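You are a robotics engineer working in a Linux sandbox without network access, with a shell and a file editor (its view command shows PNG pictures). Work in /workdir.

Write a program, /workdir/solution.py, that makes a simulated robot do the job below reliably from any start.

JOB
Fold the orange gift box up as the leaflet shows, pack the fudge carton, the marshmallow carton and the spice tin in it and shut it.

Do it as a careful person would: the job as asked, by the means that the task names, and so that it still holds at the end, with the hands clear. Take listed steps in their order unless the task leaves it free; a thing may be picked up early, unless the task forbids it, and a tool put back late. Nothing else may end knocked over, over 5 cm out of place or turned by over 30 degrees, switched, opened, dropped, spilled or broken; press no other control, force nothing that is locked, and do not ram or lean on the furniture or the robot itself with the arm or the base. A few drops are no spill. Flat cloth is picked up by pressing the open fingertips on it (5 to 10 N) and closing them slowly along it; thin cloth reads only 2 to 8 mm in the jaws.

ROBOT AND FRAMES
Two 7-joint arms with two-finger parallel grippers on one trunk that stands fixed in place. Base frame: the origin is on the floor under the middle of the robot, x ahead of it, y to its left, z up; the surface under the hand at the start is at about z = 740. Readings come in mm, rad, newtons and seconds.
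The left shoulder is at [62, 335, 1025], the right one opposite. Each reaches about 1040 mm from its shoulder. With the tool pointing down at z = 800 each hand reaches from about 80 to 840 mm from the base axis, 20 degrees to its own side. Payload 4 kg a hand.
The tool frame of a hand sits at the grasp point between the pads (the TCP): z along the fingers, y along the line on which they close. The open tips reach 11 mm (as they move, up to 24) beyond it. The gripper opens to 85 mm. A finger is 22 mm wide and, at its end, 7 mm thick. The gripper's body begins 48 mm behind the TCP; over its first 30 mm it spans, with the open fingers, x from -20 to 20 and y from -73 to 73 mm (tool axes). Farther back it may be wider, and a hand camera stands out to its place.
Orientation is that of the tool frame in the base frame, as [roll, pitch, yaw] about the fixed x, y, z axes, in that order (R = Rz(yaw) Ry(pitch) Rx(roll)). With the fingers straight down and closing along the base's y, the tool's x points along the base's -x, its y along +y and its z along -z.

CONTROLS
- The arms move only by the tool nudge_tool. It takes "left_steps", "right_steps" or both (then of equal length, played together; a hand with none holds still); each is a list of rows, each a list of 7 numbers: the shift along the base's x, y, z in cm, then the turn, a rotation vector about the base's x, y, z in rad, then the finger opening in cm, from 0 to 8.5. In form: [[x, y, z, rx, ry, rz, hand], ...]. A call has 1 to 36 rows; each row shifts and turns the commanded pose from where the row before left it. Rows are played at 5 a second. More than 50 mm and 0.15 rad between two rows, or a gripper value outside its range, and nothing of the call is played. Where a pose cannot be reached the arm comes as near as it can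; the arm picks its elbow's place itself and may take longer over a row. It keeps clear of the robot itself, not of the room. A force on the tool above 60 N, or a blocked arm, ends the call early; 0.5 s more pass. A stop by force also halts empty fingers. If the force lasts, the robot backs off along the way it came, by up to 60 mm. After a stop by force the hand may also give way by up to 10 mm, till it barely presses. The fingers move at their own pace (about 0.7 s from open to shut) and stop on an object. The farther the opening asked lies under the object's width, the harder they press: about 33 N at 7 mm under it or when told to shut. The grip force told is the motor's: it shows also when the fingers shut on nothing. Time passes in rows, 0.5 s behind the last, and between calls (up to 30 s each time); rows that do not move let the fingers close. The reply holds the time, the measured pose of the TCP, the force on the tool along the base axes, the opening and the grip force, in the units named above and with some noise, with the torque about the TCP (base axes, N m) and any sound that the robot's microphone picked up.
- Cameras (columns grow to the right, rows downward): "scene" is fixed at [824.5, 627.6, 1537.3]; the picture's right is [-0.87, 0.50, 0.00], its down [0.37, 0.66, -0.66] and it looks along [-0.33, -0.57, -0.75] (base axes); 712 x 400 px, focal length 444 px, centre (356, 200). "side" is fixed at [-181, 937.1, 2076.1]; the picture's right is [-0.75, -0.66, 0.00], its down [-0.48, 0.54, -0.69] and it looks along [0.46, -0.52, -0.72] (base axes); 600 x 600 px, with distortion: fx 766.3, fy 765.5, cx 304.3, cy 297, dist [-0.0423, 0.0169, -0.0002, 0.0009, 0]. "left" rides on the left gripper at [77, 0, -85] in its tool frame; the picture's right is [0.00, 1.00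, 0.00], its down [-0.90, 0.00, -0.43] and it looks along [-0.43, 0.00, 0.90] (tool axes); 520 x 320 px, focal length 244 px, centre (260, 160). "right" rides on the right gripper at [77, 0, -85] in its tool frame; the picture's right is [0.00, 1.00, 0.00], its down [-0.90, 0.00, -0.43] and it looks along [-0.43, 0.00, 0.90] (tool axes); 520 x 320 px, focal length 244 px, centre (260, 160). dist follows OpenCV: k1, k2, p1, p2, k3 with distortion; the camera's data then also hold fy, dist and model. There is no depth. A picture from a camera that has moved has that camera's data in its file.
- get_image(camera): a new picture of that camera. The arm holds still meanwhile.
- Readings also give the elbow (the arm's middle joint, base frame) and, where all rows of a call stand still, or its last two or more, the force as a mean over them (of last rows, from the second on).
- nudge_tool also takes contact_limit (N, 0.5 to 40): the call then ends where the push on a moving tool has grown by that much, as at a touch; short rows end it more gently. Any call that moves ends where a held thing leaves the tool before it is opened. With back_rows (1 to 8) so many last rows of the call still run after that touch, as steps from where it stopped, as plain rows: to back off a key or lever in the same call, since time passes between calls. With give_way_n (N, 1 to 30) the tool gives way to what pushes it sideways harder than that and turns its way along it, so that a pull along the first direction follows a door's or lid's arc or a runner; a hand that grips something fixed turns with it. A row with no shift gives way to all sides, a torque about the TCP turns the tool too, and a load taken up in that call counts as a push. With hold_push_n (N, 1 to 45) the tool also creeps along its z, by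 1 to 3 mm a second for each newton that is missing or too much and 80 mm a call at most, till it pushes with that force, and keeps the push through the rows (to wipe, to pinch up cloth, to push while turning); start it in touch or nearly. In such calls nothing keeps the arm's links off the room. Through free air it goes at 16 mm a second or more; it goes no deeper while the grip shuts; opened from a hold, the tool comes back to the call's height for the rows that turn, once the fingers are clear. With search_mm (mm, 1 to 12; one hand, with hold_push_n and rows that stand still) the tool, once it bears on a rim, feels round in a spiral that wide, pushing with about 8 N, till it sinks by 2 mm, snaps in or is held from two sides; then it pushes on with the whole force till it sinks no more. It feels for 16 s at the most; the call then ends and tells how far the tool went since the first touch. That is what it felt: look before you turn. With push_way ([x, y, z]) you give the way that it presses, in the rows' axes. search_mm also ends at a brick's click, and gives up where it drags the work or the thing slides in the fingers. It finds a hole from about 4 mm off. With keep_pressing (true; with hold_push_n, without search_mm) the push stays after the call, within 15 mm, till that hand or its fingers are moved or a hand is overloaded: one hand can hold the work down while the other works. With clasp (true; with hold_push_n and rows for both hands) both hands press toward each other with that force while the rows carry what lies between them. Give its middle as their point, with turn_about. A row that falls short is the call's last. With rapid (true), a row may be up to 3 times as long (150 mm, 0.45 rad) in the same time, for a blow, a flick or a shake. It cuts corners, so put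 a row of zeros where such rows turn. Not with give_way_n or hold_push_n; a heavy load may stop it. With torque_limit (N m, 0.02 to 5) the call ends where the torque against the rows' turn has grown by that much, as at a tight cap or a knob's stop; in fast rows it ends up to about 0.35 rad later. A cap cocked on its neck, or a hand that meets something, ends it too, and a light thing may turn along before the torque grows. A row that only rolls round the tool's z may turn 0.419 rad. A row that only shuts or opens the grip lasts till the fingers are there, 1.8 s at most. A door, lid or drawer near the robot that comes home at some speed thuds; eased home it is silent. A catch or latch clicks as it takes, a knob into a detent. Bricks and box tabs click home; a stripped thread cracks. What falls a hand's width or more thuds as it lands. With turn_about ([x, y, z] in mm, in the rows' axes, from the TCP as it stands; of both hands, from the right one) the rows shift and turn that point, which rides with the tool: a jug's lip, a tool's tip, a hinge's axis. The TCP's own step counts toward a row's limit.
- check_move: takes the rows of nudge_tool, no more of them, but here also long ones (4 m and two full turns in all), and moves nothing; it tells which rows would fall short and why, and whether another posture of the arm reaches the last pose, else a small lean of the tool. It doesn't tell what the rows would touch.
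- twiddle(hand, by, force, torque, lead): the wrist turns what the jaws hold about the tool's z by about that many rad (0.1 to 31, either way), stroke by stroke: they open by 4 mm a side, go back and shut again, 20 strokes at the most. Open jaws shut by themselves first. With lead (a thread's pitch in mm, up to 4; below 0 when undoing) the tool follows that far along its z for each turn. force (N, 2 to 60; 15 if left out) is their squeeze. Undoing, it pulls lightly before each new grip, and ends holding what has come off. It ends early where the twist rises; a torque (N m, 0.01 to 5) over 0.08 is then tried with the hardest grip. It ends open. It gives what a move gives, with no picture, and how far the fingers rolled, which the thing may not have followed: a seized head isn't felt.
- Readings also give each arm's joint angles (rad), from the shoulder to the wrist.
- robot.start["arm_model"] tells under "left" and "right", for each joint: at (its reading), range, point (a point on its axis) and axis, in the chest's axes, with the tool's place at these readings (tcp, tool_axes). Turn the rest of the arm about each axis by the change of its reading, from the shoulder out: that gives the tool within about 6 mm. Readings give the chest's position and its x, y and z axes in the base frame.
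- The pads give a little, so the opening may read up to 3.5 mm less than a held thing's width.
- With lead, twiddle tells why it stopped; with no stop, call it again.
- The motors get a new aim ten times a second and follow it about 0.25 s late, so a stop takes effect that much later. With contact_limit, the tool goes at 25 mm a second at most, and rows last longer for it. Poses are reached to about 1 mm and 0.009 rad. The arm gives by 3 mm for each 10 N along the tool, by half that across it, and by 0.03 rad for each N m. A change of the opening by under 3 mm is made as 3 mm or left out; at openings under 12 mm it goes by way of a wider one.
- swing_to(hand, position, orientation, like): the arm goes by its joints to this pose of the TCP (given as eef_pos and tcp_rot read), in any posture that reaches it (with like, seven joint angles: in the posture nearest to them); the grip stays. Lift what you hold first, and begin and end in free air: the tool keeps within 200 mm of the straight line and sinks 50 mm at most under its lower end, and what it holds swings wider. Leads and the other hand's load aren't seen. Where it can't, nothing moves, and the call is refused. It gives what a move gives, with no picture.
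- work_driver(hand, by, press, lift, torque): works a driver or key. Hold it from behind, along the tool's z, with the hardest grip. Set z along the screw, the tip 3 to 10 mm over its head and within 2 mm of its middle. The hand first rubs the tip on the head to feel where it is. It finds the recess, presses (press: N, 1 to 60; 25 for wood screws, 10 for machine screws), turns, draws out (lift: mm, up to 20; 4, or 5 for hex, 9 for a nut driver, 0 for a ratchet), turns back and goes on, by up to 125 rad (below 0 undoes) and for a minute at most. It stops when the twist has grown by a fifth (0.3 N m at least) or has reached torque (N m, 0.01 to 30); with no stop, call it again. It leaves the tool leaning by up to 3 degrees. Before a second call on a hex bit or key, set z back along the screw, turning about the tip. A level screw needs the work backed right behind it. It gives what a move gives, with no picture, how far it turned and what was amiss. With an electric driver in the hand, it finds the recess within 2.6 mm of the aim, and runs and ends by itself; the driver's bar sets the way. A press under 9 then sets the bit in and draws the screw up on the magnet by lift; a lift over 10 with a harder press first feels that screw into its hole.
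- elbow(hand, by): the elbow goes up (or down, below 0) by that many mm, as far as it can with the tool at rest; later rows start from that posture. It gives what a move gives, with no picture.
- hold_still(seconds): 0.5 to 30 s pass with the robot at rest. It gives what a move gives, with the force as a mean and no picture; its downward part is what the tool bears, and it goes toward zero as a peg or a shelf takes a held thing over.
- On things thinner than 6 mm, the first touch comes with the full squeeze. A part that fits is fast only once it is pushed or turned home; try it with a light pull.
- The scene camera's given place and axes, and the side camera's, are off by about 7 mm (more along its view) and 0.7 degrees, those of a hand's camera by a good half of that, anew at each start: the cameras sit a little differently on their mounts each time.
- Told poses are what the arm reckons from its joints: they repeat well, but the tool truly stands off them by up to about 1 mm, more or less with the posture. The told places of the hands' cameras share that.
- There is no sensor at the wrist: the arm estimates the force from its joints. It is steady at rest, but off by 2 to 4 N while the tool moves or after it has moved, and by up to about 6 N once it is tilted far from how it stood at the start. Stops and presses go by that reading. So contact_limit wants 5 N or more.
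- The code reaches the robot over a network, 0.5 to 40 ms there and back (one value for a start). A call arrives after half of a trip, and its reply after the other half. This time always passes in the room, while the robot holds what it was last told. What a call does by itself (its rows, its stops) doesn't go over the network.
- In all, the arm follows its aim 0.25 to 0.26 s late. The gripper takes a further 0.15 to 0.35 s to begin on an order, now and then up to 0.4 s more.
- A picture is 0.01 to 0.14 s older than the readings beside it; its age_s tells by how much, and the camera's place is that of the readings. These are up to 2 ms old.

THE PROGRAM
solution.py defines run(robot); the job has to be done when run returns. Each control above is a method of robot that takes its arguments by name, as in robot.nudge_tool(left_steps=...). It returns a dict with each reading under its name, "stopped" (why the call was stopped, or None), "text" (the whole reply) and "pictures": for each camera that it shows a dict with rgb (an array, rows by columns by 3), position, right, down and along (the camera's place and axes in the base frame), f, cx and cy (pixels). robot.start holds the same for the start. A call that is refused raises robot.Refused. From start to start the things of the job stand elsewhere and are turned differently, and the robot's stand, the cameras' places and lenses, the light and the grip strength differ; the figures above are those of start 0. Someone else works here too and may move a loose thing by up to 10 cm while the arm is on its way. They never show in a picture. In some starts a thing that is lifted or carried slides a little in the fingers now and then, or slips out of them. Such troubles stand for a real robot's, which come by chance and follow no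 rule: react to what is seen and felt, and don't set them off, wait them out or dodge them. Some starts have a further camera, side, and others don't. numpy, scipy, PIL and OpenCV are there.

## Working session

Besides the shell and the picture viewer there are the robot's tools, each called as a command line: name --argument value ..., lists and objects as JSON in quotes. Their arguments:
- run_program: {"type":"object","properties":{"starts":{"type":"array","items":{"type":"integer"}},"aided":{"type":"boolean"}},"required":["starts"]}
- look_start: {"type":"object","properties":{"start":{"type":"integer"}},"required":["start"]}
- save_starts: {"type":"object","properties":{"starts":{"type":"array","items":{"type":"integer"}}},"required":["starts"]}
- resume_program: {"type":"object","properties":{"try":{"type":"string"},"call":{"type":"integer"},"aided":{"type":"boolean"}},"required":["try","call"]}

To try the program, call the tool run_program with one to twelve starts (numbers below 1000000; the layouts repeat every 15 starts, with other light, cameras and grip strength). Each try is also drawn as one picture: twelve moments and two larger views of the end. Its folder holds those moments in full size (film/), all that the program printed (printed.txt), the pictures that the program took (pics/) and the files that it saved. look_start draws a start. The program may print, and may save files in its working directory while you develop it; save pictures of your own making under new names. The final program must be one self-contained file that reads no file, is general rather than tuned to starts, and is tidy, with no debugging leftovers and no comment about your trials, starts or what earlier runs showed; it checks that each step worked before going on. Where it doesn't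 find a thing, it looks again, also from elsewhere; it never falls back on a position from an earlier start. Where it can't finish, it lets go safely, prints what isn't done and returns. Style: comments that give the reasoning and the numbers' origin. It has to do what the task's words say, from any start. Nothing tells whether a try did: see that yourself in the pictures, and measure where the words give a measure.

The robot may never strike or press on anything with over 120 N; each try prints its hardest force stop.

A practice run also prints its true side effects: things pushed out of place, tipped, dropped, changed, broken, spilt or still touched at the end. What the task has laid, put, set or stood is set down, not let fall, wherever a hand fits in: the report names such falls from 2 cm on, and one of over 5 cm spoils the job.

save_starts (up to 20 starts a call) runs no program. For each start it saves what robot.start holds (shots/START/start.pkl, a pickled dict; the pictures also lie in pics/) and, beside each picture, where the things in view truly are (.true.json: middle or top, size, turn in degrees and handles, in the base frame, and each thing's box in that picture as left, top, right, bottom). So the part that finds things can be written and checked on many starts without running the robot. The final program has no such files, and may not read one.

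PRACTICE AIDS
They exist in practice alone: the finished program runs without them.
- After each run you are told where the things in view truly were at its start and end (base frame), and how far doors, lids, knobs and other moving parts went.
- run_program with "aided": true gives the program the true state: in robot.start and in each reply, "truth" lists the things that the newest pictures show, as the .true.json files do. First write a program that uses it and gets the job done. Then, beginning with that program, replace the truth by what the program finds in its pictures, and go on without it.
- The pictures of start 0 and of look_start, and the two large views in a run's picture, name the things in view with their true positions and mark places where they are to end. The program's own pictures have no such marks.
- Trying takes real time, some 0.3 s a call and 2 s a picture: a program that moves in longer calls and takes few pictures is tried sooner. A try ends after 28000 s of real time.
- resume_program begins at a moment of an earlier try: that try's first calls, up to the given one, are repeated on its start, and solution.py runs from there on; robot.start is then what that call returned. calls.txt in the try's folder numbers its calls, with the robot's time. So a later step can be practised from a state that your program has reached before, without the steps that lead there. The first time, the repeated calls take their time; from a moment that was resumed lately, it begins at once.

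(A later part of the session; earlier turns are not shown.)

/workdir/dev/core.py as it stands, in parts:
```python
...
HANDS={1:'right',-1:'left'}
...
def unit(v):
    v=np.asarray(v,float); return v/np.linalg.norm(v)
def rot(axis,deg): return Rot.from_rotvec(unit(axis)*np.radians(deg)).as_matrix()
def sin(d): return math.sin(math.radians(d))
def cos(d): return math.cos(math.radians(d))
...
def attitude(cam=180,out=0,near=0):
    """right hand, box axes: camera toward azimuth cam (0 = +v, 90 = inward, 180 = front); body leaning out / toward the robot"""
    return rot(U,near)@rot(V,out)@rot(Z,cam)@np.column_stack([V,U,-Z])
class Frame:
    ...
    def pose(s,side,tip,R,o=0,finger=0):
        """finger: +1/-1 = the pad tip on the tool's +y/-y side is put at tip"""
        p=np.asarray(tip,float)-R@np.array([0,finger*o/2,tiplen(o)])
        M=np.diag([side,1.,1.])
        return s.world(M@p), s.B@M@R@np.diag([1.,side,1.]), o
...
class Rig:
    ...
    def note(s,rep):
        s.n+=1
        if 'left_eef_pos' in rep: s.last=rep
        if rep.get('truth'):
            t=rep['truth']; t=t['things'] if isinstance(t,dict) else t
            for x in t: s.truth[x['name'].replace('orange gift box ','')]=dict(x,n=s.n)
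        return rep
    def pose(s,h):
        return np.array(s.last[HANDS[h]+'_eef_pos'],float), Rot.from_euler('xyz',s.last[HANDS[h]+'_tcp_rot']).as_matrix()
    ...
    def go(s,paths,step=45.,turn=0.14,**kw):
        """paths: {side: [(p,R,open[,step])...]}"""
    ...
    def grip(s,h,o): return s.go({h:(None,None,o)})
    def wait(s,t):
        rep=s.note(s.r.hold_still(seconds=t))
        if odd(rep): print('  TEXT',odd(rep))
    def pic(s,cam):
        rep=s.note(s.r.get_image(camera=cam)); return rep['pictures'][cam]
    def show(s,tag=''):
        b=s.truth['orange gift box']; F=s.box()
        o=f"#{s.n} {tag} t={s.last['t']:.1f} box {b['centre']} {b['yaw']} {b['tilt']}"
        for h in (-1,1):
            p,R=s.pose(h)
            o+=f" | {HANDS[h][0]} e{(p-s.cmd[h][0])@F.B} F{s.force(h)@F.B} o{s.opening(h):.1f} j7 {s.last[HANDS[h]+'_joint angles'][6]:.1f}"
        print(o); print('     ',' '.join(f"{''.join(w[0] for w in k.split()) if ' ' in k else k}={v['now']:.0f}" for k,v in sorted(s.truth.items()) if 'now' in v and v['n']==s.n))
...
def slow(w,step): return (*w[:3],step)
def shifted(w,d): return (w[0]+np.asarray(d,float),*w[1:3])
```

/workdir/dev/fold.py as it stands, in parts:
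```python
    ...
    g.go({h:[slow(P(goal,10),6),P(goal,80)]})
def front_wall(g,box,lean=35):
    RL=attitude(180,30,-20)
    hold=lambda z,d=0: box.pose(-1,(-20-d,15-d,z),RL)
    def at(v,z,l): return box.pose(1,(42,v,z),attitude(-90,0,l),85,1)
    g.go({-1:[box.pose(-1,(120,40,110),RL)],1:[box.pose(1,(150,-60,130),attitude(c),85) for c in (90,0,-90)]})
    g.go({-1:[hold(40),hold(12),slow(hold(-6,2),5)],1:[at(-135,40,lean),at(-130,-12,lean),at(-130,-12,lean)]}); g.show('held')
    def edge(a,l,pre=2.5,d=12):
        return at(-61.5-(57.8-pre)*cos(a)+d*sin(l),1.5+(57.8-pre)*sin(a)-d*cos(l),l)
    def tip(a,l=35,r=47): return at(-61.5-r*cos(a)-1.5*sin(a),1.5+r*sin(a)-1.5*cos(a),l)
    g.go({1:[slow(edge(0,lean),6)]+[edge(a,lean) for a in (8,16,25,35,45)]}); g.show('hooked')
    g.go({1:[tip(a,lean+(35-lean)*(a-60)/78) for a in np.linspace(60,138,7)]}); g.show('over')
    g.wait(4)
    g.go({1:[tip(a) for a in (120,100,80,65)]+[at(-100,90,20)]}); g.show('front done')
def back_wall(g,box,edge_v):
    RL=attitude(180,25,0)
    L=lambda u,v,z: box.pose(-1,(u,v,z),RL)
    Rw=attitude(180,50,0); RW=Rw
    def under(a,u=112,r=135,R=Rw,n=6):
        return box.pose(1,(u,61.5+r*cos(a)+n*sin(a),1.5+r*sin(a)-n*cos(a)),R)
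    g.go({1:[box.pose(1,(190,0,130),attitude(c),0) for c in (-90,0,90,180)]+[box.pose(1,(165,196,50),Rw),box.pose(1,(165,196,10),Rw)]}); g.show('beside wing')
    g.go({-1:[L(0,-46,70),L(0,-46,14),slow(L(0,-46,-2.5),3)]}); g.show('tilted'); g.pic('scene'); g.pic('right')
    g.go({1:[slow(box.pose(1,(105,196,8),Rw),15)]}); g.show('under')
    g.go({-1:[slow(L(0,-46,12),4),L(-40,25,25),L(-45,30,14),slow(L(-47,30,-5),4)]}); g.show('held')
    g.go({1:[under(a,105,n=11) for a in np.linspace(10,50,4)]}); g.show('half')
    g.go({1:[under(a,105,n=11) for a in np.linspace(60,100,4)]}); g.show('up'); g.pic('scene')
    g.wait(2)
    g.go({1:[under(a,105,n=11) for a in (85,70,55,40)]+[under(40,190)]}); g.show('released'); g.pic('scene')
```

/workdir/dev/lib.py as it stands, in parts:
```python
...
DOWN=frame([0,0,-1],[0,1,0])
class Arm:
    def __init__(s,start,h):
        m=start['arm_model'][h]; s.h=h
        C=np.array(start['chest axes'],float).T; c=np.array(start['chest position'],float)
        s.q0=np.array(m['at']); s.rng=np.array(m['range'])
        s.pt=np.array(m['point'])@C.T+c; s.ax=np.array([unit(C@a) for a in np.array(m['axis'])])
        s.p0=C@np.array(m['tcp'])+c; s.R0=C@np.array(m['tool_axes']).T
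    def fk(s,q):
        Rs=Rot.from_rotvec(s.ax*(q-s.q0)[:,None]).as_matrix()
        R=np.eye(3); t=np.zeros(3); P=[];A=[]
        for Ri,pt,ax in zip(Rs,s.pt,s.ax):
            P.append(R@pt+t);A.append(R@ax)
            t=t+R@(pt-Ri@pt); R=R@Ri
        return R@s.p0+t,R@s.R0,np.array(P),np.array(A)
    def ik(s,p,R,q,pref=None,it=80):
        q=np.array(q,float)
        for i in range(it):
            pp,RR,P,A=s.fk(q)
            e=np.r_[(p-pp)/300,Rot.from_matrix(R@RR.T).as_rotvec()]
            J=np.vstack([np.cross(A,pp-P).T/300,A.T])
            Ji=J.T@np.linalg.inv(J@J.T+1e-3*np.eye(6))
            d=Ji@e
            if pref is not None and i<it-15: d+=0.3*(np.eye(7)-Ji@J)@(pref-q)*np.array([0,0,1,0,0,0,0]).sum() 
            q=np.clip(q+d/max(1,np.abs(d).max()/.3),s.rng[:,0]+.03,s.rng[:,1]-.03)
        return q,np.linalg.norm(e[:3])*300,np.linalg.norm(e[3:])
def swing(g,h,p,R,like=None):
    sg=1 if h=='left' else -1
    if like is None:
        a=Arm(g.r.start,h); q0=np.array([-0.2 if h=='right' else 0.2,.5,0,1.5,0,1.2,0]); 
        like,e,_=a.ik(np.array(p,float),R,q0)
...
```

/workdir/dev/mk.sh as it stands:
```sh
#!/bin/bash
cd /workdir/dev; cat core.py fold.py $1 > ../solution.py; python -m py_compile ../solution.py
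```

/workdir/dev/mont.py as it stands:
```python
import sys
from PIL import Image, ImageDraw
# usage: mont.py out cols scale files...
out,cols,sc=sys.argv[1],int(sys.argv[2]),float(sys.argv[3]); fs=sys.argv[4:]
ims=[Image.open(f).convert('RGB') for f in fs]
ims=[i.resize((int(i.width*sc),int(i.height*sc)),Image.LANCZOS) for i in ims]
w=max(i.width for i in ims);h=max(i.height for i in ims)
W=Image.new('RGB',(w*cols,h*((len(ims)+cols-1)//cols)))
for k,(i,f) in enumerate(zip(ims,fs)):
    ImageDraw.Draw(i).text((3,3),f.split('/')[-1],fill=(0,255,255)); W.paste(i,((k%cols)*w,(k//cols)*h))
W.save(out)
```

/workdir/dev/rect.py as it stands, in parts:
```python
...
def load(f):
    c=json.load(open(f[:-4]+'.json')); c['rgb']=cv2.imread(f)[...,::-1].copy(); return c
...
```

```bash
cd /workdir; cat > dev/layouts.py <<'E'
import json,glob,numpy as np
XE=[335,395,345,410,437,385,490,280,505,355,290,295,420,320,335]
def layout(s):
    T={}
    for f in glob.glob(f'/workdir/shots/{s}/pics/*.true.json'):
        d=json.load(open(f))
        for x in (d['things'] if isinstance(d,dict) else d): T[x['name']]=x
    return T
if __name__=='__main__':
    for s in range(15):
        T=layout(s); b=T['orange gift box']; c=np.array(b['centre'][:2]); a=np.radians(b['yaw']); u=np.array([np.cos(a),np.sin(a)]); v=np.array([-u[1],u[0]])
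        P=sorted([c+127*v+k*121*u for k in (1,-1)],key=lambda p:p[1])
        print(s,'xe',XE[s],c,'rel',(b['yaw']+90+180)%360-180,'pins',[p.round().tolist() for p in P],'reach',round(np.linalg.norm(P[0]-[62,-335])),round(np.linalg.norm(P[1]-[62,335])),[(k[0],T[k]['centre'][:2]) for k in ('fudge carton','marshmallow carton','spice tin') if k in T], [k for k in T if 'gift' not in k and 'carton' not in k and 'spice' not in k])
E
python dev/layouts.py
```

```text
0 xe 335 [525.  51.] rel -10.0 pins [[629.0, -90.0], [671.0, 148.0]] reach 618 637 [('f', [605.0, 407.0]), ('m', [453.0, 354.0]), ('s', [722.0, -229.0])] []
1 xe 395 [558. -45.] rel -25.0 pins [[622.0, -208.0], [724.0, 11.0]] reach 574 737 [('f', [764.0, 424.0]), ('m', [472.0, 183.0]), ('s', [624.0, -372.0])] []
2 xe 345 [548.  72.] rel 148.0 pins [[376.0, 37.0], [504.0, 242.0]] reach 487 452 [('f', [694.0, 333.0]), ('m', [534.0, 276.0]), ('s', [602.0, -184.0])] []
3 xe 410 [619. 103.] rel -109.0 pins [[692.0, -56.0], [463.0, 22.0]] reach 689 509 [('f', [521.0, 378.0]), ('m', [601.0, 411.0]), ('s', [722.0, -220.0])] []
4 xe 437 [591. -22.] rel -5.0 pins [[707.0, -154.0], [728.0, 87.0]] reach 670 711 [('f', [772.0, 188.0]), ('m', [680.0, 263.0]), ('s', [566.0, -516.0])] []
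5 xe 385 [591. -35.] rel -142.0 pins [[565.0, -209.0], [416.0, -18.0]] reach 519 500 [('f', [722.0, 240.0]), ('m', [610.0, 343.0]), ('s', [703.0, -400.0])] []
6 xe 490 [610.   6.] rel -2.0 pins [[733.0, -119.0], [741.0, 122.0]] reach 705 712 [('f', [821.0, 184.0]), ('m', [567.0, 359.0]), ('s', [783.0, -246.0])] []
7 xe 280 [ 570. -131.] rel 138.0 pins [[395.0, -136.0], [557.0, 44.0]] reach 388 574 [('f', [487.0, 185.0]), ('m', [620.0, 148.0]), ('s', [541.0, -448.0])] []
8 xe 505 [605. -31.] rel 17.0 pins [[762.0, -110.0], [691.0, 122.0]] reach 735 664 [('f', [649.0, 268.0]), ('m', [875.0, 201.0]), ('s', [768.0, -248.0])] []
9 xe 355 [539. -79.] rel 94.0 pins [[409.0, 39.0], [651.0, 56.0]] reach 511 652 [('f', [489.0, 394.0]), ('m', [579.0, 284.0]), ('s', [660.0, -229.0])] []
10 xe 290 [ 528. -129.] rel 110.0 pins [[371.0, -51.0], [598.0, 32.0]] reach 420 616 [('f', [555.0, 225.0]), ('m', [700.0, 321.0]), ('s', [698.0, -303.0])] []
11 xe 295 [478. 140.] rel 34.0 pins [[651.0, 111.0], [516.0, 311.0]] reach 739 454 [('f', [639.0, 458.0]), ('m', [521.0, 419.0]), ('s', [546.0, -171.0])] []
12 xe 420 [599. -17.] rel -75.0 pins [[515.0, -171.0], [749.0, -108.0]] reach 482 817 [('f', [688.0, 300.0]), ('m', [652.0, 200.0]), ('s', [595.0, -392.0])] []
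13 xe 320 [554.  93.] rel -122.0 pins [[589.0, -79.0], [384.0, 49.0]] reach 586 430 [('f', [652.0, 405.0]), ('m', [490.0, 419.0]), ('s', [621.0, -218.0])] []
14 xe 335 [566. -18.] rel 166.0 pins [[413.0, -105.0], [472.0, 130.0]] reach 420 458 [('f', [610.0, 347.0]), ('m', [487.0, 409.0]), ('s', [755.0, -315.0])] []
```

```bash
cd /workdir; python - <<'E'
import re
s=open('dev/core.py').read()
s+='''class Arm:
    def __init__(s,start,h):
        m=start['arm_model'][HANDS[h]]
        C=np.array(start['chest axes'],float).T; c=np.array(start['chest position'],float)
        s.q0=np.array(m['at']); s.rng=np.array(m['range'])
        s.pt=np.array(m['point'])@C.T+c; s.ax=np.array([unit(C@a) for a in np.array(m['axis'])])
        s.p0=C@np.array(m['tcp'])+c; s.R0=C@np.array(m['tool_axes']).T
    def fk(s,q):
        Rs=Rot.from_rotvec(s.ax*(q-s.q0)[:,None]).as_matrix()
        R=np.eye(3); t=np.zeros(3); P=[];A=[]
        for Ri,pt,ax in zip(Rs,s.pt,s.ax):
            P.append(R@pt+t);A.append(R@ax)
            t=t+R@(pt-Ri@pt); R=R@Ri
        return R@s.p0+t,R@s.R0,np.array(P),np.array(A)
    def ik(s,p,R,q,it=80):
        q=np.array(q,float)
        for i in range(it):
            pp,RR,P,A=s.fk(q)
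            e=np.r_[(p-pp)/300,Rot.from_matrix(R@RR.T).as_rotvec()]
            J=np.vstack([np.cross(A,pp-P).T/300,A.T])
            d=J.T@np.linalg.solve(J@J.T+1e-3*np.eye(6),e)
            q=np.clip(q+d/max(1,np.abs(d).max()/.3),s.rng[:,0]+.03,s.rng[:,1]-.03)
        return q,np.linalg.norm(e[:3])*300,np.linalg.norm(e[3:])
def swing(g,h,w):
    like,e,_=Arm(g.r.start,h).ik(w[0],w[1],[0.2,.5,0,1.5,0,1.2,0])
    print('swing',h,like.round(2).tolist(),round(e,1))
    g.note(g.r.swing_to(hand=HANDS[h],position=[float(x) for x in w[0]],orientation=[float(x) for x in Rot.from_matrix(w[1]).as_euler('xyz')],like=[float(x) for x in like]))
    g.cmd[h][:2]=w[:2]
'''
open('dev/core.py','w').write(s)
s=open('dev/fold.py').read()
s=s[s.index('def front_wall'):]
s='''def pins(g,box,goals):
    R=attitude(0); P=lambda F,u,v,z: {h:F.pose(h,(u,v,z),R) for h in HANDS}
    def both(ws,**k): return g.go({h:[w[h] for w in ws] for h in HANDS},**k)
    both([P(box,150,138,70),P(box,150,138,8)]); both([P(box,148,137,-.3),P(box,128,129,-.3),P(box,121,127,-.3)],step=8); g.show('pinned')
    both([P(F,121,127,-.3) for F in goals],step=20,turn=.08); g.show('moved')
    both([P(goals[-1],130,130,1),P(goals[-1],135,132,15),P(goals[-1],160,100,110)],step=30)
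def pull(g,h,box,goal):
    P=lambda F,v,z: F.pose(h,(0,v,z),attitude(180),85)
    g.go({h:[P(box,-30,70),P(box,-40,10),slow(P(box,-51,8),6),slow(P(goal,-51,8),15)]}); g.show('pulled')
'''+s
s=s.replace("""    g.go({-1:[box.pose(-1,(120,40,110),RL)],1:[box.pose(1,(150,-60,130),attitude(c),85) for c in (90,0,-90)]})
""","""    g.go({-1:[box.pose(-1,(140,60,120),attitude(90)),box.pose(-1,(120,40,110),RL)],1:[box.pose(1,(150,-60,130),attitude(-90),85)]})
""")
s=s.replace("Rw=attitude(180,50,0)","Rw=attitude(0,50,0)").replace("[box.pose(1,(190,0,130),attitude(c),0) for c in (-90,0,90,180)]+","")
s=s.replace("g.go({-1:[L(0,-46,70),L(0,-46,14),slow(L(0,-46,-2.5),3)]})","g.go({-1:[box.pose(-1,(0,-48,8),attitude(180),85),slow(box.pose(-1,(0,-48,-1.5),attitude(180),85),3)]})")
s=s.replace("slow(L(0,-46,12),4),L(-40,25,25)","slow(box.pose(-1,(0,-46,12),attitude(180),85),4),box.pose(-1,(0,-10,30),attitude(180),85),L(-40,25,25)")
s+='''def ear_pinch(g,h,box,v,a0,a1,a2,lam=37):
    R0=rot(V,lam)@attitude(-90)
    def P(a,o,back=0):
        T=rot(U,a-90); return box.pose(h,np.array([0,v,1.5])+T@(np.array([126,0,27.])-back*R0[:,2]),T@R0,o)
    g.go({h:[P(a0,45,60),P(a0,45)]}); g.show('at ear'); g.grip(h,0); g.show('pinched')
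    g.go({-h:[shifted(g.cmd[-h],(0,0,25)),box.pose(-h,(0,0,90),attitude(180,25)),box.pose(-h,(230,-20,130),attitude(180,25))]}); g.show('free')
    g.go({h:[P(a,0) for a in np.linspace(a0,a1,12)]}); g.show('over'); g.pic('scene'); g.pic('left')
    g.wait(4)
    g.go({h:[P(a,0) for a in np.linspace(a1,a2,7)]}); g.show('back'); g.grip(h,35); g.go({h:P(a2,35,60)}); g.show('let go')
'''
open('dev/fold.py','w').write(s)
E
cat > dev/m1.py <<'E'
def run(robot):
    g=Rig(robot); XE=437.
    g.pic('side'); g.show('start'); box=g.box()
    for h in HANDS: swing(g,h,Frame(500,0,-90).pose(h,(200,0,220),attitude(0)))
    pins(g,box,[Frame(XE+90,-30,-90)]); g.show('off')
    front_wall(g,g.box())
    box=g.box(); goal=Frame(XE+22,-30,-90)
    g.go({-1:[shifted(g.cmd[-1],(0,0,25)),box.pose(-1,(0,10,60),attitude(180),85)],1:box.pose(1,(190,0,130),attitude(-45),0)})
    pull(g,-1,box,goal)
    back_wall(g,g.box(),-22)
    ear_pinch(g,1,g.box(),61.5,55,135,78)
E
dev/mk.sh m1.py
```

```text
(no output)
```

run_program --starts '[4]' --aided true

```text
start 4: the program ran to its end; ended at 90 s after 37 calls; force stops 0; side effects: none; picture: runs/015_start4/film.png
truly, at the start (base frame, mm): orange gift box middle [591.0, -22.0, 741.0], turned -95.0 degrees; fudge carton middle [772.0, 188.0, 755.0], turned 84.0 degrees; orange gift box inside top [595.0, -22.0, 743.0], turned -95.0 degrees; marshmallow carton middle [680.0, 263.0, 756.0], turned -137.0 degrees; spice tin middle [566.0, -516.0, 756.0], turned 52.0 degrees; orange gift box right inner wall middle [576.0, -213.0, 741.0], turned to 0.0 degrees (shut 90.0, open 0.0); orange gift box right front ear middle [492.0, -136.0, 741.0], turned to -0.0 degrees (shut 90.0, open 0.0); orange gift box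 right wall top middle [578.0, -181.0, 741.0], turned to 0.0 degrees (shut 90.0, open 0.0); orange gift box right outer wall middle [581.0, -149.0, 741.0], turned to 0.0 degrees (shut 90.0, open 0.0); orange gift box right back ear middle [670.0, -151.0, 741.0], turned to 0.0 degrees (shut 90.0, open 0.0); orange gift box left front ear middle [512.0, 107.0, 741.0], turned to -0.0 degrees (shut 90.0, open 0.0); orange gift box front wall middle [501.0, -14.0, 741.0], turned to 0.0 degrees (shut 90.0, open 0.0); orange gift box left inner wall middle [607.0, 169.0, 741.0], turned to 0.0 degrees (shut 90.0, open 0.0); orange gift box left wall top middle [604.0, 138.0, 741.0], turned to 0.0 degrees (shut 90.0, open 0.0); orange gift box left outer wall middle [602.0, 105.0, 741.0], turned to 0.0 degrees (shut 90.0, open 0.0); orange gift box back wall middle [682.0, -29.0, 741.0], turned to -0.0 degrees (shut 90.0, open 0.0)
truly, at the end (base frame, mm): orange gift box middle [453.0, -26.0, 743.0], turned -85.0 degrees; fudge carton middle [772.0, 188.0, 755.0], turned 84.0 degrees; orange gift box inside top [457.0, -26.0, 745.0], turned -85.0 degrees; marshmallow carton middle [680.0, 263.0, 756.0], turned -137.0 degrees; spice tin middle [566.0, -516.0, 756.0], turned 52.0 degrees; orange gift box right back ear middle [552.0, -141.0, 742.0], turned to -0.0 degrees (shut 90.0, open 0.0); orange gift box right inner wall middle [468.0, -217.0, 743.0], turned to 0.0 degrees (shut 90.0, open 0.0); orange gift box right wall top middle [466.0, -186.0, 743.0], turned to 0.0 degrees (shut 90.0, open 0.0); orange gift box right outer wall middle [463.0, -154.0, 743.0], turned to 0.0 degrees (shut 90.0, open 0.0); orange gift box right lid wing middle [642.0, -119.0, 749.0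], turned to 19.5 degrees (shut 90.0, open 0.0); orange gift box left inner wall middle [437.0, 165.0, 743.0], turned to 0.0 degrees (shut 90.0, open 0.0); orange gift box left wall top middle [440.0, 133.0, 743.0], turned to 0.0 degrees (shut 90.0, open 0.0); orange gift box left front ear middle [374.0, 90.0, 772.0], turned to -0.0 degrees (shut 90.0, open 0.0); orange gift box right front ear middle [394.0, -154.0, 772.0], turned to 0.0 degrees (shut 90.0, open 0.0); orange gift box left outer wall middle [442.0, 101.0, 743.0], turned to 0.1 degrees (shut 90.0, open 0.0); orange gift box back wall middle [543.0, -19.0, 742.0], turned to 2.1 degrees (shut 90.0, open 0.0)
truly, parts that move: orange gift box right inner wall turns from 90 (shut) to 0 (open) degrees: 0 at the start, 0 to 0 on the way, 0 at the end; orange gift box right front ear turns from 90 (shut) to 0 (open) degrees: -0 at the start, -0 to -0 on the way, 0 at the end; orange gift box right wall top turns from 90 (shut) to 0 (open) degrees: 0 at the start, 0 to 0 on the way, 0 at the end; orange gift box right outer wall turns from 90 (shut) to 0 (open) degrees: 0 at the start, 0 to 0.1 on the way, 0 at the end; orange gift box right back ear turns from 90 (shut) to 0 (open) degrees: 0 at the start, 0 to 0.1 on the way, -0 at the end; orange gift box left front ear turns from 90 (shut) to 0 (open) degrees: -0 at the start, -0 to -0 on the way, -0 at the end; orange gift box front wall turns from 90 (shut) to 0 (open) degrees: 0 at the start, 0 to 133.1 on the way, 72.3 at the end; orange gift box left inner wall turns from 90 (shut) to 0 (open) degrees: 0 at the start, 0 to 0 on the way, 0 at the end
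rwt=0
#20 under t=55.1 box [456.0, -28.0, 745.0] -87.0 13 | l e[1.5 0.7 0.4] F[-1.5  1.   3.4] o85.2 j7 1.8 | r e[-0.8  0.2  1.5] F[-0.5  2.9 -0.8] o0.0 j7 0.6
      bw=-1 fw=72 lfe=-0 low=0 lid=-0 rbe=0 rfe=0 rlw=0 row=0 rwt=0 tf=-0
#21 held t=58.6 box [453.0, -26.0, 741.0] -85.0 0 | l e[0.6 2.1 8.5] F[-6.8 -1.4 19.1] o0.0 j7 2.1 | r e[-0.3  0.   1.2] F[ 0.6  2.4 -2.4] o0.0 j7 0.6
      bw=9 fw=72 lbe=0 lid=4 rbe=0 rfe=0 riw=0 rlw=11 row=0 rwt=0 tf=-0
#22 half t=59.9 box [453.0, -26.0, 741.0] -85.0 0 | l e[0.9 2.3 8.5] F[-6.5 -0.9 18.8] o0.0 j7 2.1 | r e[-0.6  0.6  2. ] F[-1.3  1.2 -1. ] o0.0 j7 0.5
      bw=2 fw=72 lbe=0 low=0 lid=-1 rbe=0 rfe=0 riw=0 rlw=20 row=0 rwt=0
#23 up t=62.0 box [453.0, -26.0, 741.0] -85.0 0 | l e[1.1 2.4 8.5] F[-6.4 -1.2 18.7] o0.0 j7 2.1 | r e[-1.   0.5  1.7] F[-2.   2.5 -0.8] o0.0 j7 0.7
      bw=2 fw=72 lbe=0 low=0 lid=-1 rbe=0 rfe=0 riw=0 rlw=20 row=0 rwt=0
#26 released t=67.0 box [453.0, -27.0, 741.0] -85.0 0 | l e[1.4 2.4 8.6] F[-4.9 -0.7 17.2] o0.0 j7 2.1 | r e[-2.   0.5  1.1] F[-2.7  2.8 -0.8] o0.0 j7 0.6
      bw=2 fw=72 lbe=0 low=0 lid=-1 rbe=0 rfe=0 riw=0 rlw=20 row=0 rwt=0
#28 at ear t=71.7 box [453.0, -27.0, 741.0] -85.0 0 | l e[1.6 2.5 8.6] F[-4.9 -0.6 17. ] o0.0 j7 2.1 | r e[-0.1  1.2  1.1] F[-2.8  2.   0.8] o45.2 j7 -1.4
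      bw=0 fw=72 lbe=0 low=0 lid=-1 rbe=-0 rfe=0 riw=0 rlw=20 row=0 rwt=0
#29 pinched t=73.0 box [453.0, -27.0, 741.0] -85.0 0 | l e[1.6 2.5 8.6] F[-4.8 -0.7 17.1] o0.0 j7 2.1 | r e[0.3 0.8 0.8] F[-1.5  2.6 -1. ] o0.0 j7 -1.4
      bw=2 fw=72 lbe=0 low=0 lid=-1 rbe=-0 rfe=0 riw=0 rlw=20 row=0 rwt=0
#30 free t=75.5 box [453.0, -26.0, 743.0] -85.0 2 | l e[0.3 0.1 1. ] F[-1.3  0.5 -0.2] o0.0 j7 2.5 | r e[0.5 1.2 0.4] F[-1.   2.3 -0.7] o0.0 j7 -1.4
      bw=2 lfe=-0 liw=0 lwt=0 lid=-1 rbe=-0 rfe=0 riw=0 rlw=20 row=0 rwt=0
#31 over t=80.3 box [453.0, -26.0, 743.0] -85.0 2 | l e[ 1.1 -0.   0.2] F[-1.7  0.9  0.3] o0.0 j7 2.5 | r e[-1.1  1.   1.2] F[-3.   2.9  0.7] o0.0 j7 1.3
      bw=2 fw=72 lfe=-0 liw=0 lwt=0 rbe=-0 rfe=0 riw=0 rlw=20 row=0 rwt=0
#35 back t=88.3 box [453.0, -26.0, 743.0] -85.0 2 | l e[ 1.  -0.   0.2] F[-1.5 -0.1  0.3] o0.0 j7 2.5 | r e[-0.4 -0.2  1.2] F[-1.6  1.3 -0.8] o0.0 j7 -1.0
      bw=2 lfe=-0 liw=0 lwt=0 lid=-1 rbe=-0 rfe=0 riw=0 rlw=20 row=0 rwt=0
#37 let go t=90.5 box [453.0, -26.0, 743.0] -85.0 2 | l e[ 1.1 -0.   0.2] F[-1.4 -0.3  0.1] o0.0 j7 2.5 | r e[-0.3  0.8  1.8] F[-0.7  2.  -2. ] o34.8 j7 -1.0
      bw=2 lfe=-0 liw=0 low=0 lwt=0 rbe=-0 rfe=0 riw=0 rlw=20 row=0 rwt=0
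```

```bash
cd /workdir; head -28 runs/015_start4/printed.txt; ls runs/015_start4/pics; python dev/mont.py /tmp/a.png 2 1.2 runs/015_start4/pics/*scene.png runs/015_start4/pics/*right.png
```

```text
#1 start t=0.0 box [591.0, -22.0, 741.0] -95.0 0 | l e[0. 0. 0.] F[0. 0. 0.] o85.2 j7 2.4 | r e[0. 0. 0.] F[0. 0. 0.] o85.2 j7 2.5
      bw=-0 fw=0 lfe=-0 liw=0 low=0 lwt=0 rbe=0 rfe=-0 riw=0 row=0 rwt=0
swing 1 [0.31, 0.41, 0.04, 1.54, -0.02, 1.19, -0.27] 0.0
swing -1 [0.31, 0.41, 0.04, 1.55, -0.02, 1.19, -0.27] 0.0
#5 pinned t=21.9 box [590.0, -22.0, 742.0] -95.0 0 | l e[ 0.6 -0.1  0.6] F[-1.1  0.5  0.1] o0.0 j7 -0.2 | r e[-0.4 -0.3  0.7] F[-1.1  0.4  0.6] o0.0 j7 -0.3
      bw=-0 lbe=0 llw=-0 low=0 lwt=-0 lid=0 rbe=0 riw=-0 rlw=0 row=0 rwt=-0
#6 moved t=23.2 box [527.0, -30.0, 742.0] -90.0 0 | l e[-0.3 -0.3  0.9] F[-2.3  1.5  0.1] o0.0 j7 -0.4 | r e[-0.7 -0.1  0.9] F[-0.7  2.2 -0.3] o0.0 j7 -0.3
      bw=-0 lbe=0 llw=0 low=-0 lwt=0 lid=0 rbe=0 riw=0 rlw=0 row=-0 rwt=0
#7 off t=25.1 box [527.0, -30.0, 742.0] -90.0 0 | l e[ 0.2 -0.1  0.3] F[-1.8  0.5 -0.7] o0.0 j7 -0.3 | r e[-0.9  0.4  1.1] F[-0.9  1.1 -0.2] o0.0 j7 -0.2
      bw=-0 lbe=0 liw=0 llw=0 low=-0 lwt=0 rbe=0 riw=0 rlw=0 row=-0 rwt=0
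#9 held t=33.2 box [527.0, -30.0, 741.0] -90.0 0 | l e[ 0.7  2.5 13. ] F[-7.7 -5.7 22.3] o0.0 j7 2.5 | r e[-0.6  0.5  1. ] F[-2.1  2.2  0.3] o84.8 j7 -2.0
      bw=0 fw=0 lbe=0 lfe=0 low=0 lwt=0 lid=-0 rbe=0 rfe=0 row=0 rwt=0
#10 hooked t=35.5 box [529.0, -32.0, 741.0] -89.0 0 | l e[ 1.8  4.4 13. ] F[-5.5 -1.2 20. ] o0.0 j7 2.5 | r e[ 1.1 -3.3 -1.1] F[ 1.4 -4.8  0.3] o85.2 j7 -1.8
      bw=0 fw=41 lbe=0 lfe=0 low=0 lwt=0 lid=-0 rbe=0 rfe=0 row=0 rwt=0
#11 over t=37.4 box [529.0, -32.0, 741.0] -89.0 0 | l e[ 1.8  4.5 12.9] F[-5.1 -1.1 19.6] o0.0 j7 2.5 | r e[ 0.5 -0.8  2.2] F[-0.5 -0.9  3.1] o85.2 j7 -1.8
      bw=0 fw=133 lbe=0 lfe=-0 low=0 lid=-0 rbe=0 rfe=0 riw=0 row=0 rwt=0
#13 front done t=43.8 box [529.0, -32.0, 741.0] -89.0 0 | l e[ 1.9  4.5 12.9] F[-5.  -1.2 19.8] o0.0 j7 2.5 | r e[ 0.2 -0.1  0.7] F[-1.6  1.8 -0.2] o84.8 j7 -1.9
      bw=0 fw=76 lbe=0 lfe=-0 low=0 lwt=0 lid=-0 rbe=0 rfe=0 row=0 rwt=0
#15 pulled t=49.3 box [459.0, -30.0, 742.0] -90.0 0 | l e[0.8 0.3 0.1] F[-1.7  2.2  0.5] o85.2 j7 1.8 | r e[0.2 0.1 0.8] F[-0.7  1.3 -1. ] o0.0 j7 -0.8
      bw=-0 fw=72 lbe=0 lfe=-0 low=0 lwt=0 rbe=0 rfe=0 riw=0 row=0 rwt=0
#16 beside wing t=52.0 box [459.0, -30.0, 742.0] -90.0 0 | l e[0.8 0.3 0.1] F[-1.4  1.6  0.1] o85.2 j7 1.8 | r e[-0.4  0.5  0.8] F[-2.3  1.3 -2.1] o0.0 j7 0.6
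      bw=-0 fw=72 lfe=-0 low=0 lwt=0 lid=0 rbe=0 rfe=0 rlw=0 row=0 rwt=0
#17 tilted t=53.5 box [459.0, -30.0, 745.0] -90.0 11 | l e[1.6 0.5 0.8] F[-1.8 -0.3  4.3] o85.2 j7 1.8 | r e[-0.6  0.5  1.1] F[-2.4  1.5 -1.9] o0.0 j7 0.6
      bw=-1 fw=72 lbe=0 lfe=-0 low=0 lwt=0 rbe=0 rfe=0 rlw=0 row=0 rwt=0
#20 under t=55.1 box [456.0, -28.0, 745.0] -87.0 13 | l e[1.5 0.7 0.4] F[-1.5  1.   3.4] o85.2 j7 1.8 | r e[-0.8  0.2  1.5] F[-0.5  2.9 -0.8] o0.0 j7 0.6
      bw=-1 fw=72 lfe=-0 low=0 lid=-0 rbe=0 rfe=0 rlw=0 row=0 rwt=0 tf=-0
#21 held t=58.6 box [453.0, -26.0, 741.0] -85.0 0 | l e[0.6 2.1 8.5] F[-6.8 -1.4 19.1] o0.0 j7 2.1 | r e[-0.3  0.   1.2] F[ 0.6  2.4 -2.4] o0.0 j7 0.6
      bw=9 fw=72 lbe=0 lid=4 rbe=0 rfe=0 riw=0 rlw=11 row=0 rwt=0 tf=-0
000_left.json
000_left.png
000_right.json
000_right.png
000_scene.json
000_scene.png
000_side.json
000_side.png
001_side.json
001_side.png
025_scene.json
025_scene.png
026_right.json
026_right.png
032_scene.json
032_scene.png
036_scene.json
036_scene.png
043_scene.json
043_scene.png
044_left.json
044_left.png
```

View /tmp/a.png

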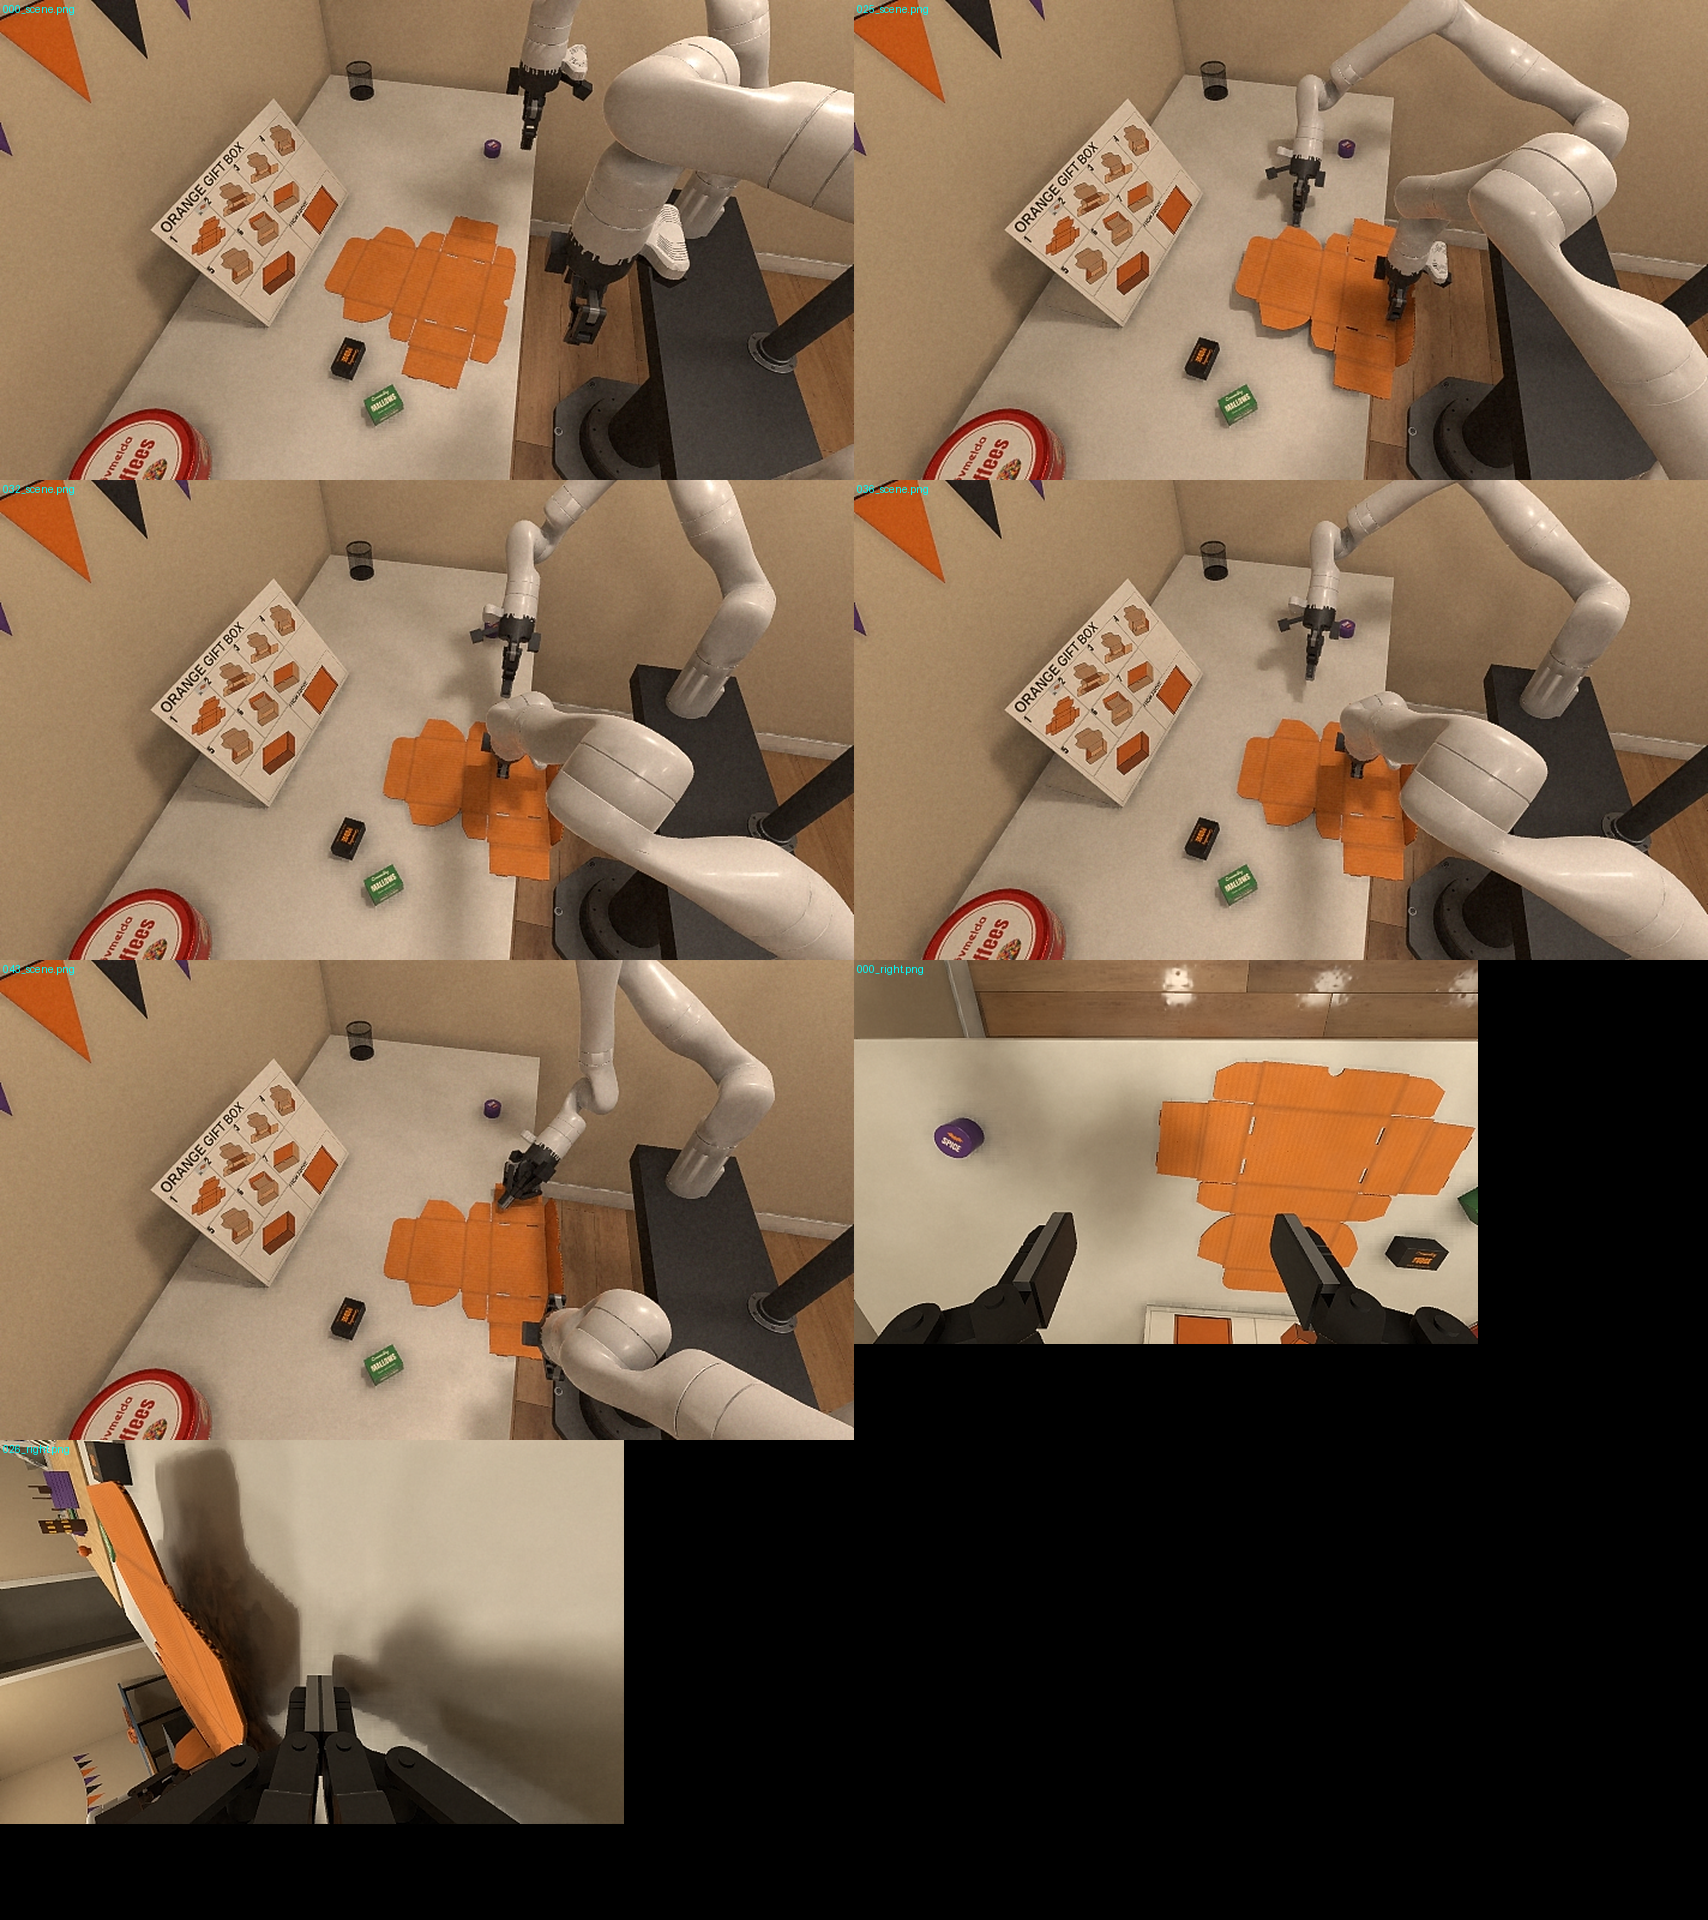

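```bash
cd /workdir; python - <<'E'
s=open('dev/fold.py').read()
a=s.index('def back_wall'); b=s.index('def ear_pinch')
s=s[:a]+'''def back_wall(g,box,ve):
    RL=attitude(90,20,0)
    def rock(t,z):
        T=rot(U,t); e=np.array([0,ve,0.]); return box.pose(-1,e+T@(np.array([-40,-4,z])-e),T@RL,56)
    def under(a,u,out,n,r=135):
        return box.pose(1,(u,61.5+r*cos(a)+n*sin(a),1.5+r*sin(a)-n*cos(a)),attitude(90,out))
    g.go({-1:[box.pose(-1,(0,-10,30),attitude(180),56),box.pose(-1,(-20,-4,85),attitude(180),56),rock(0,85),rock(0,14)],1:[box.pose(1,(190,150,130),attitude(45,20)),box.pose(1,(165,196,80),attitude(90,62)),box.pose(1,(165,196,50),attitude(90,62)),box.pose(1,(165,196,14),attitude(90,62))]}); g.show('beside wing')
    g.go({-1:[slow(rock(0,0),5),rock(7,0),rock(14,0)]}); g.show('tilted')
    g.go({1:[slow(box.pose(1,(100,196,14),attitude(90,62)),20)]}); g.show('under'); g.pic('scene')
    g.go({-1:[rock(7,-2),rock(0,-5),rock(-2,-7)]}); g.show('held')
    g.go({1:[under(a,u,o,n) for a,u,o,n in ((15,97,62,10),(25,90,70,12),(35,85,75,12),(45,85,75,12))]}); g.show('half'); g.pic('scene')
    g.go({1:[under(a,85,75,13) for a in np.linspace(55,88,4)]}); g.show('up'); g.pic('scene')
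    g.wait(3)
    g.go({1:[under(a,85,75,13) for a in (70,55,40)]+[under(35,200,70,13),box.pose(1,(230,160,130),attitude(45,35)),box.pose(1,(230,140,120),attitude(-45,35))]}); g.show('released'); g.pic('scene')
'''+s[b:]
s=s.replace("g.go({-h:[shifted(g.cmd[-h],(0,0,25)),box.pose(-h,(0,0,90),attitude(180,25)),box.pose(-h,(230,-20,130),attitude(180,25))]})","g.go({-h:[shifted(g.cmd[-h],(0,0,25)),box.pose(-h,(0,0,100),attitude(90,20)),box.pose(-h,(230,-20,130),attitude(160,25))]})")
open('dev/fold.py','w').write(s)
E
cat > dev/m2.py <<'E'
def run(robot):
    g=Rig(robot); XE=437.; g.show('resumed')
    back_wall(g,g.box(),-22)
    ear_pinch(g,1,g.box(),61.5,47,135,78)
E
dev/mk.sh m2.py; sed -n 13,17p runs/015_start4/calls.txt
```

```text
13 43.8 s nudge_tool
14 46.8 s nudge_tool
15 49.3 s nudge_tool
16 52.0 s nudge_tool
17 53.5 s nudge_tool
```

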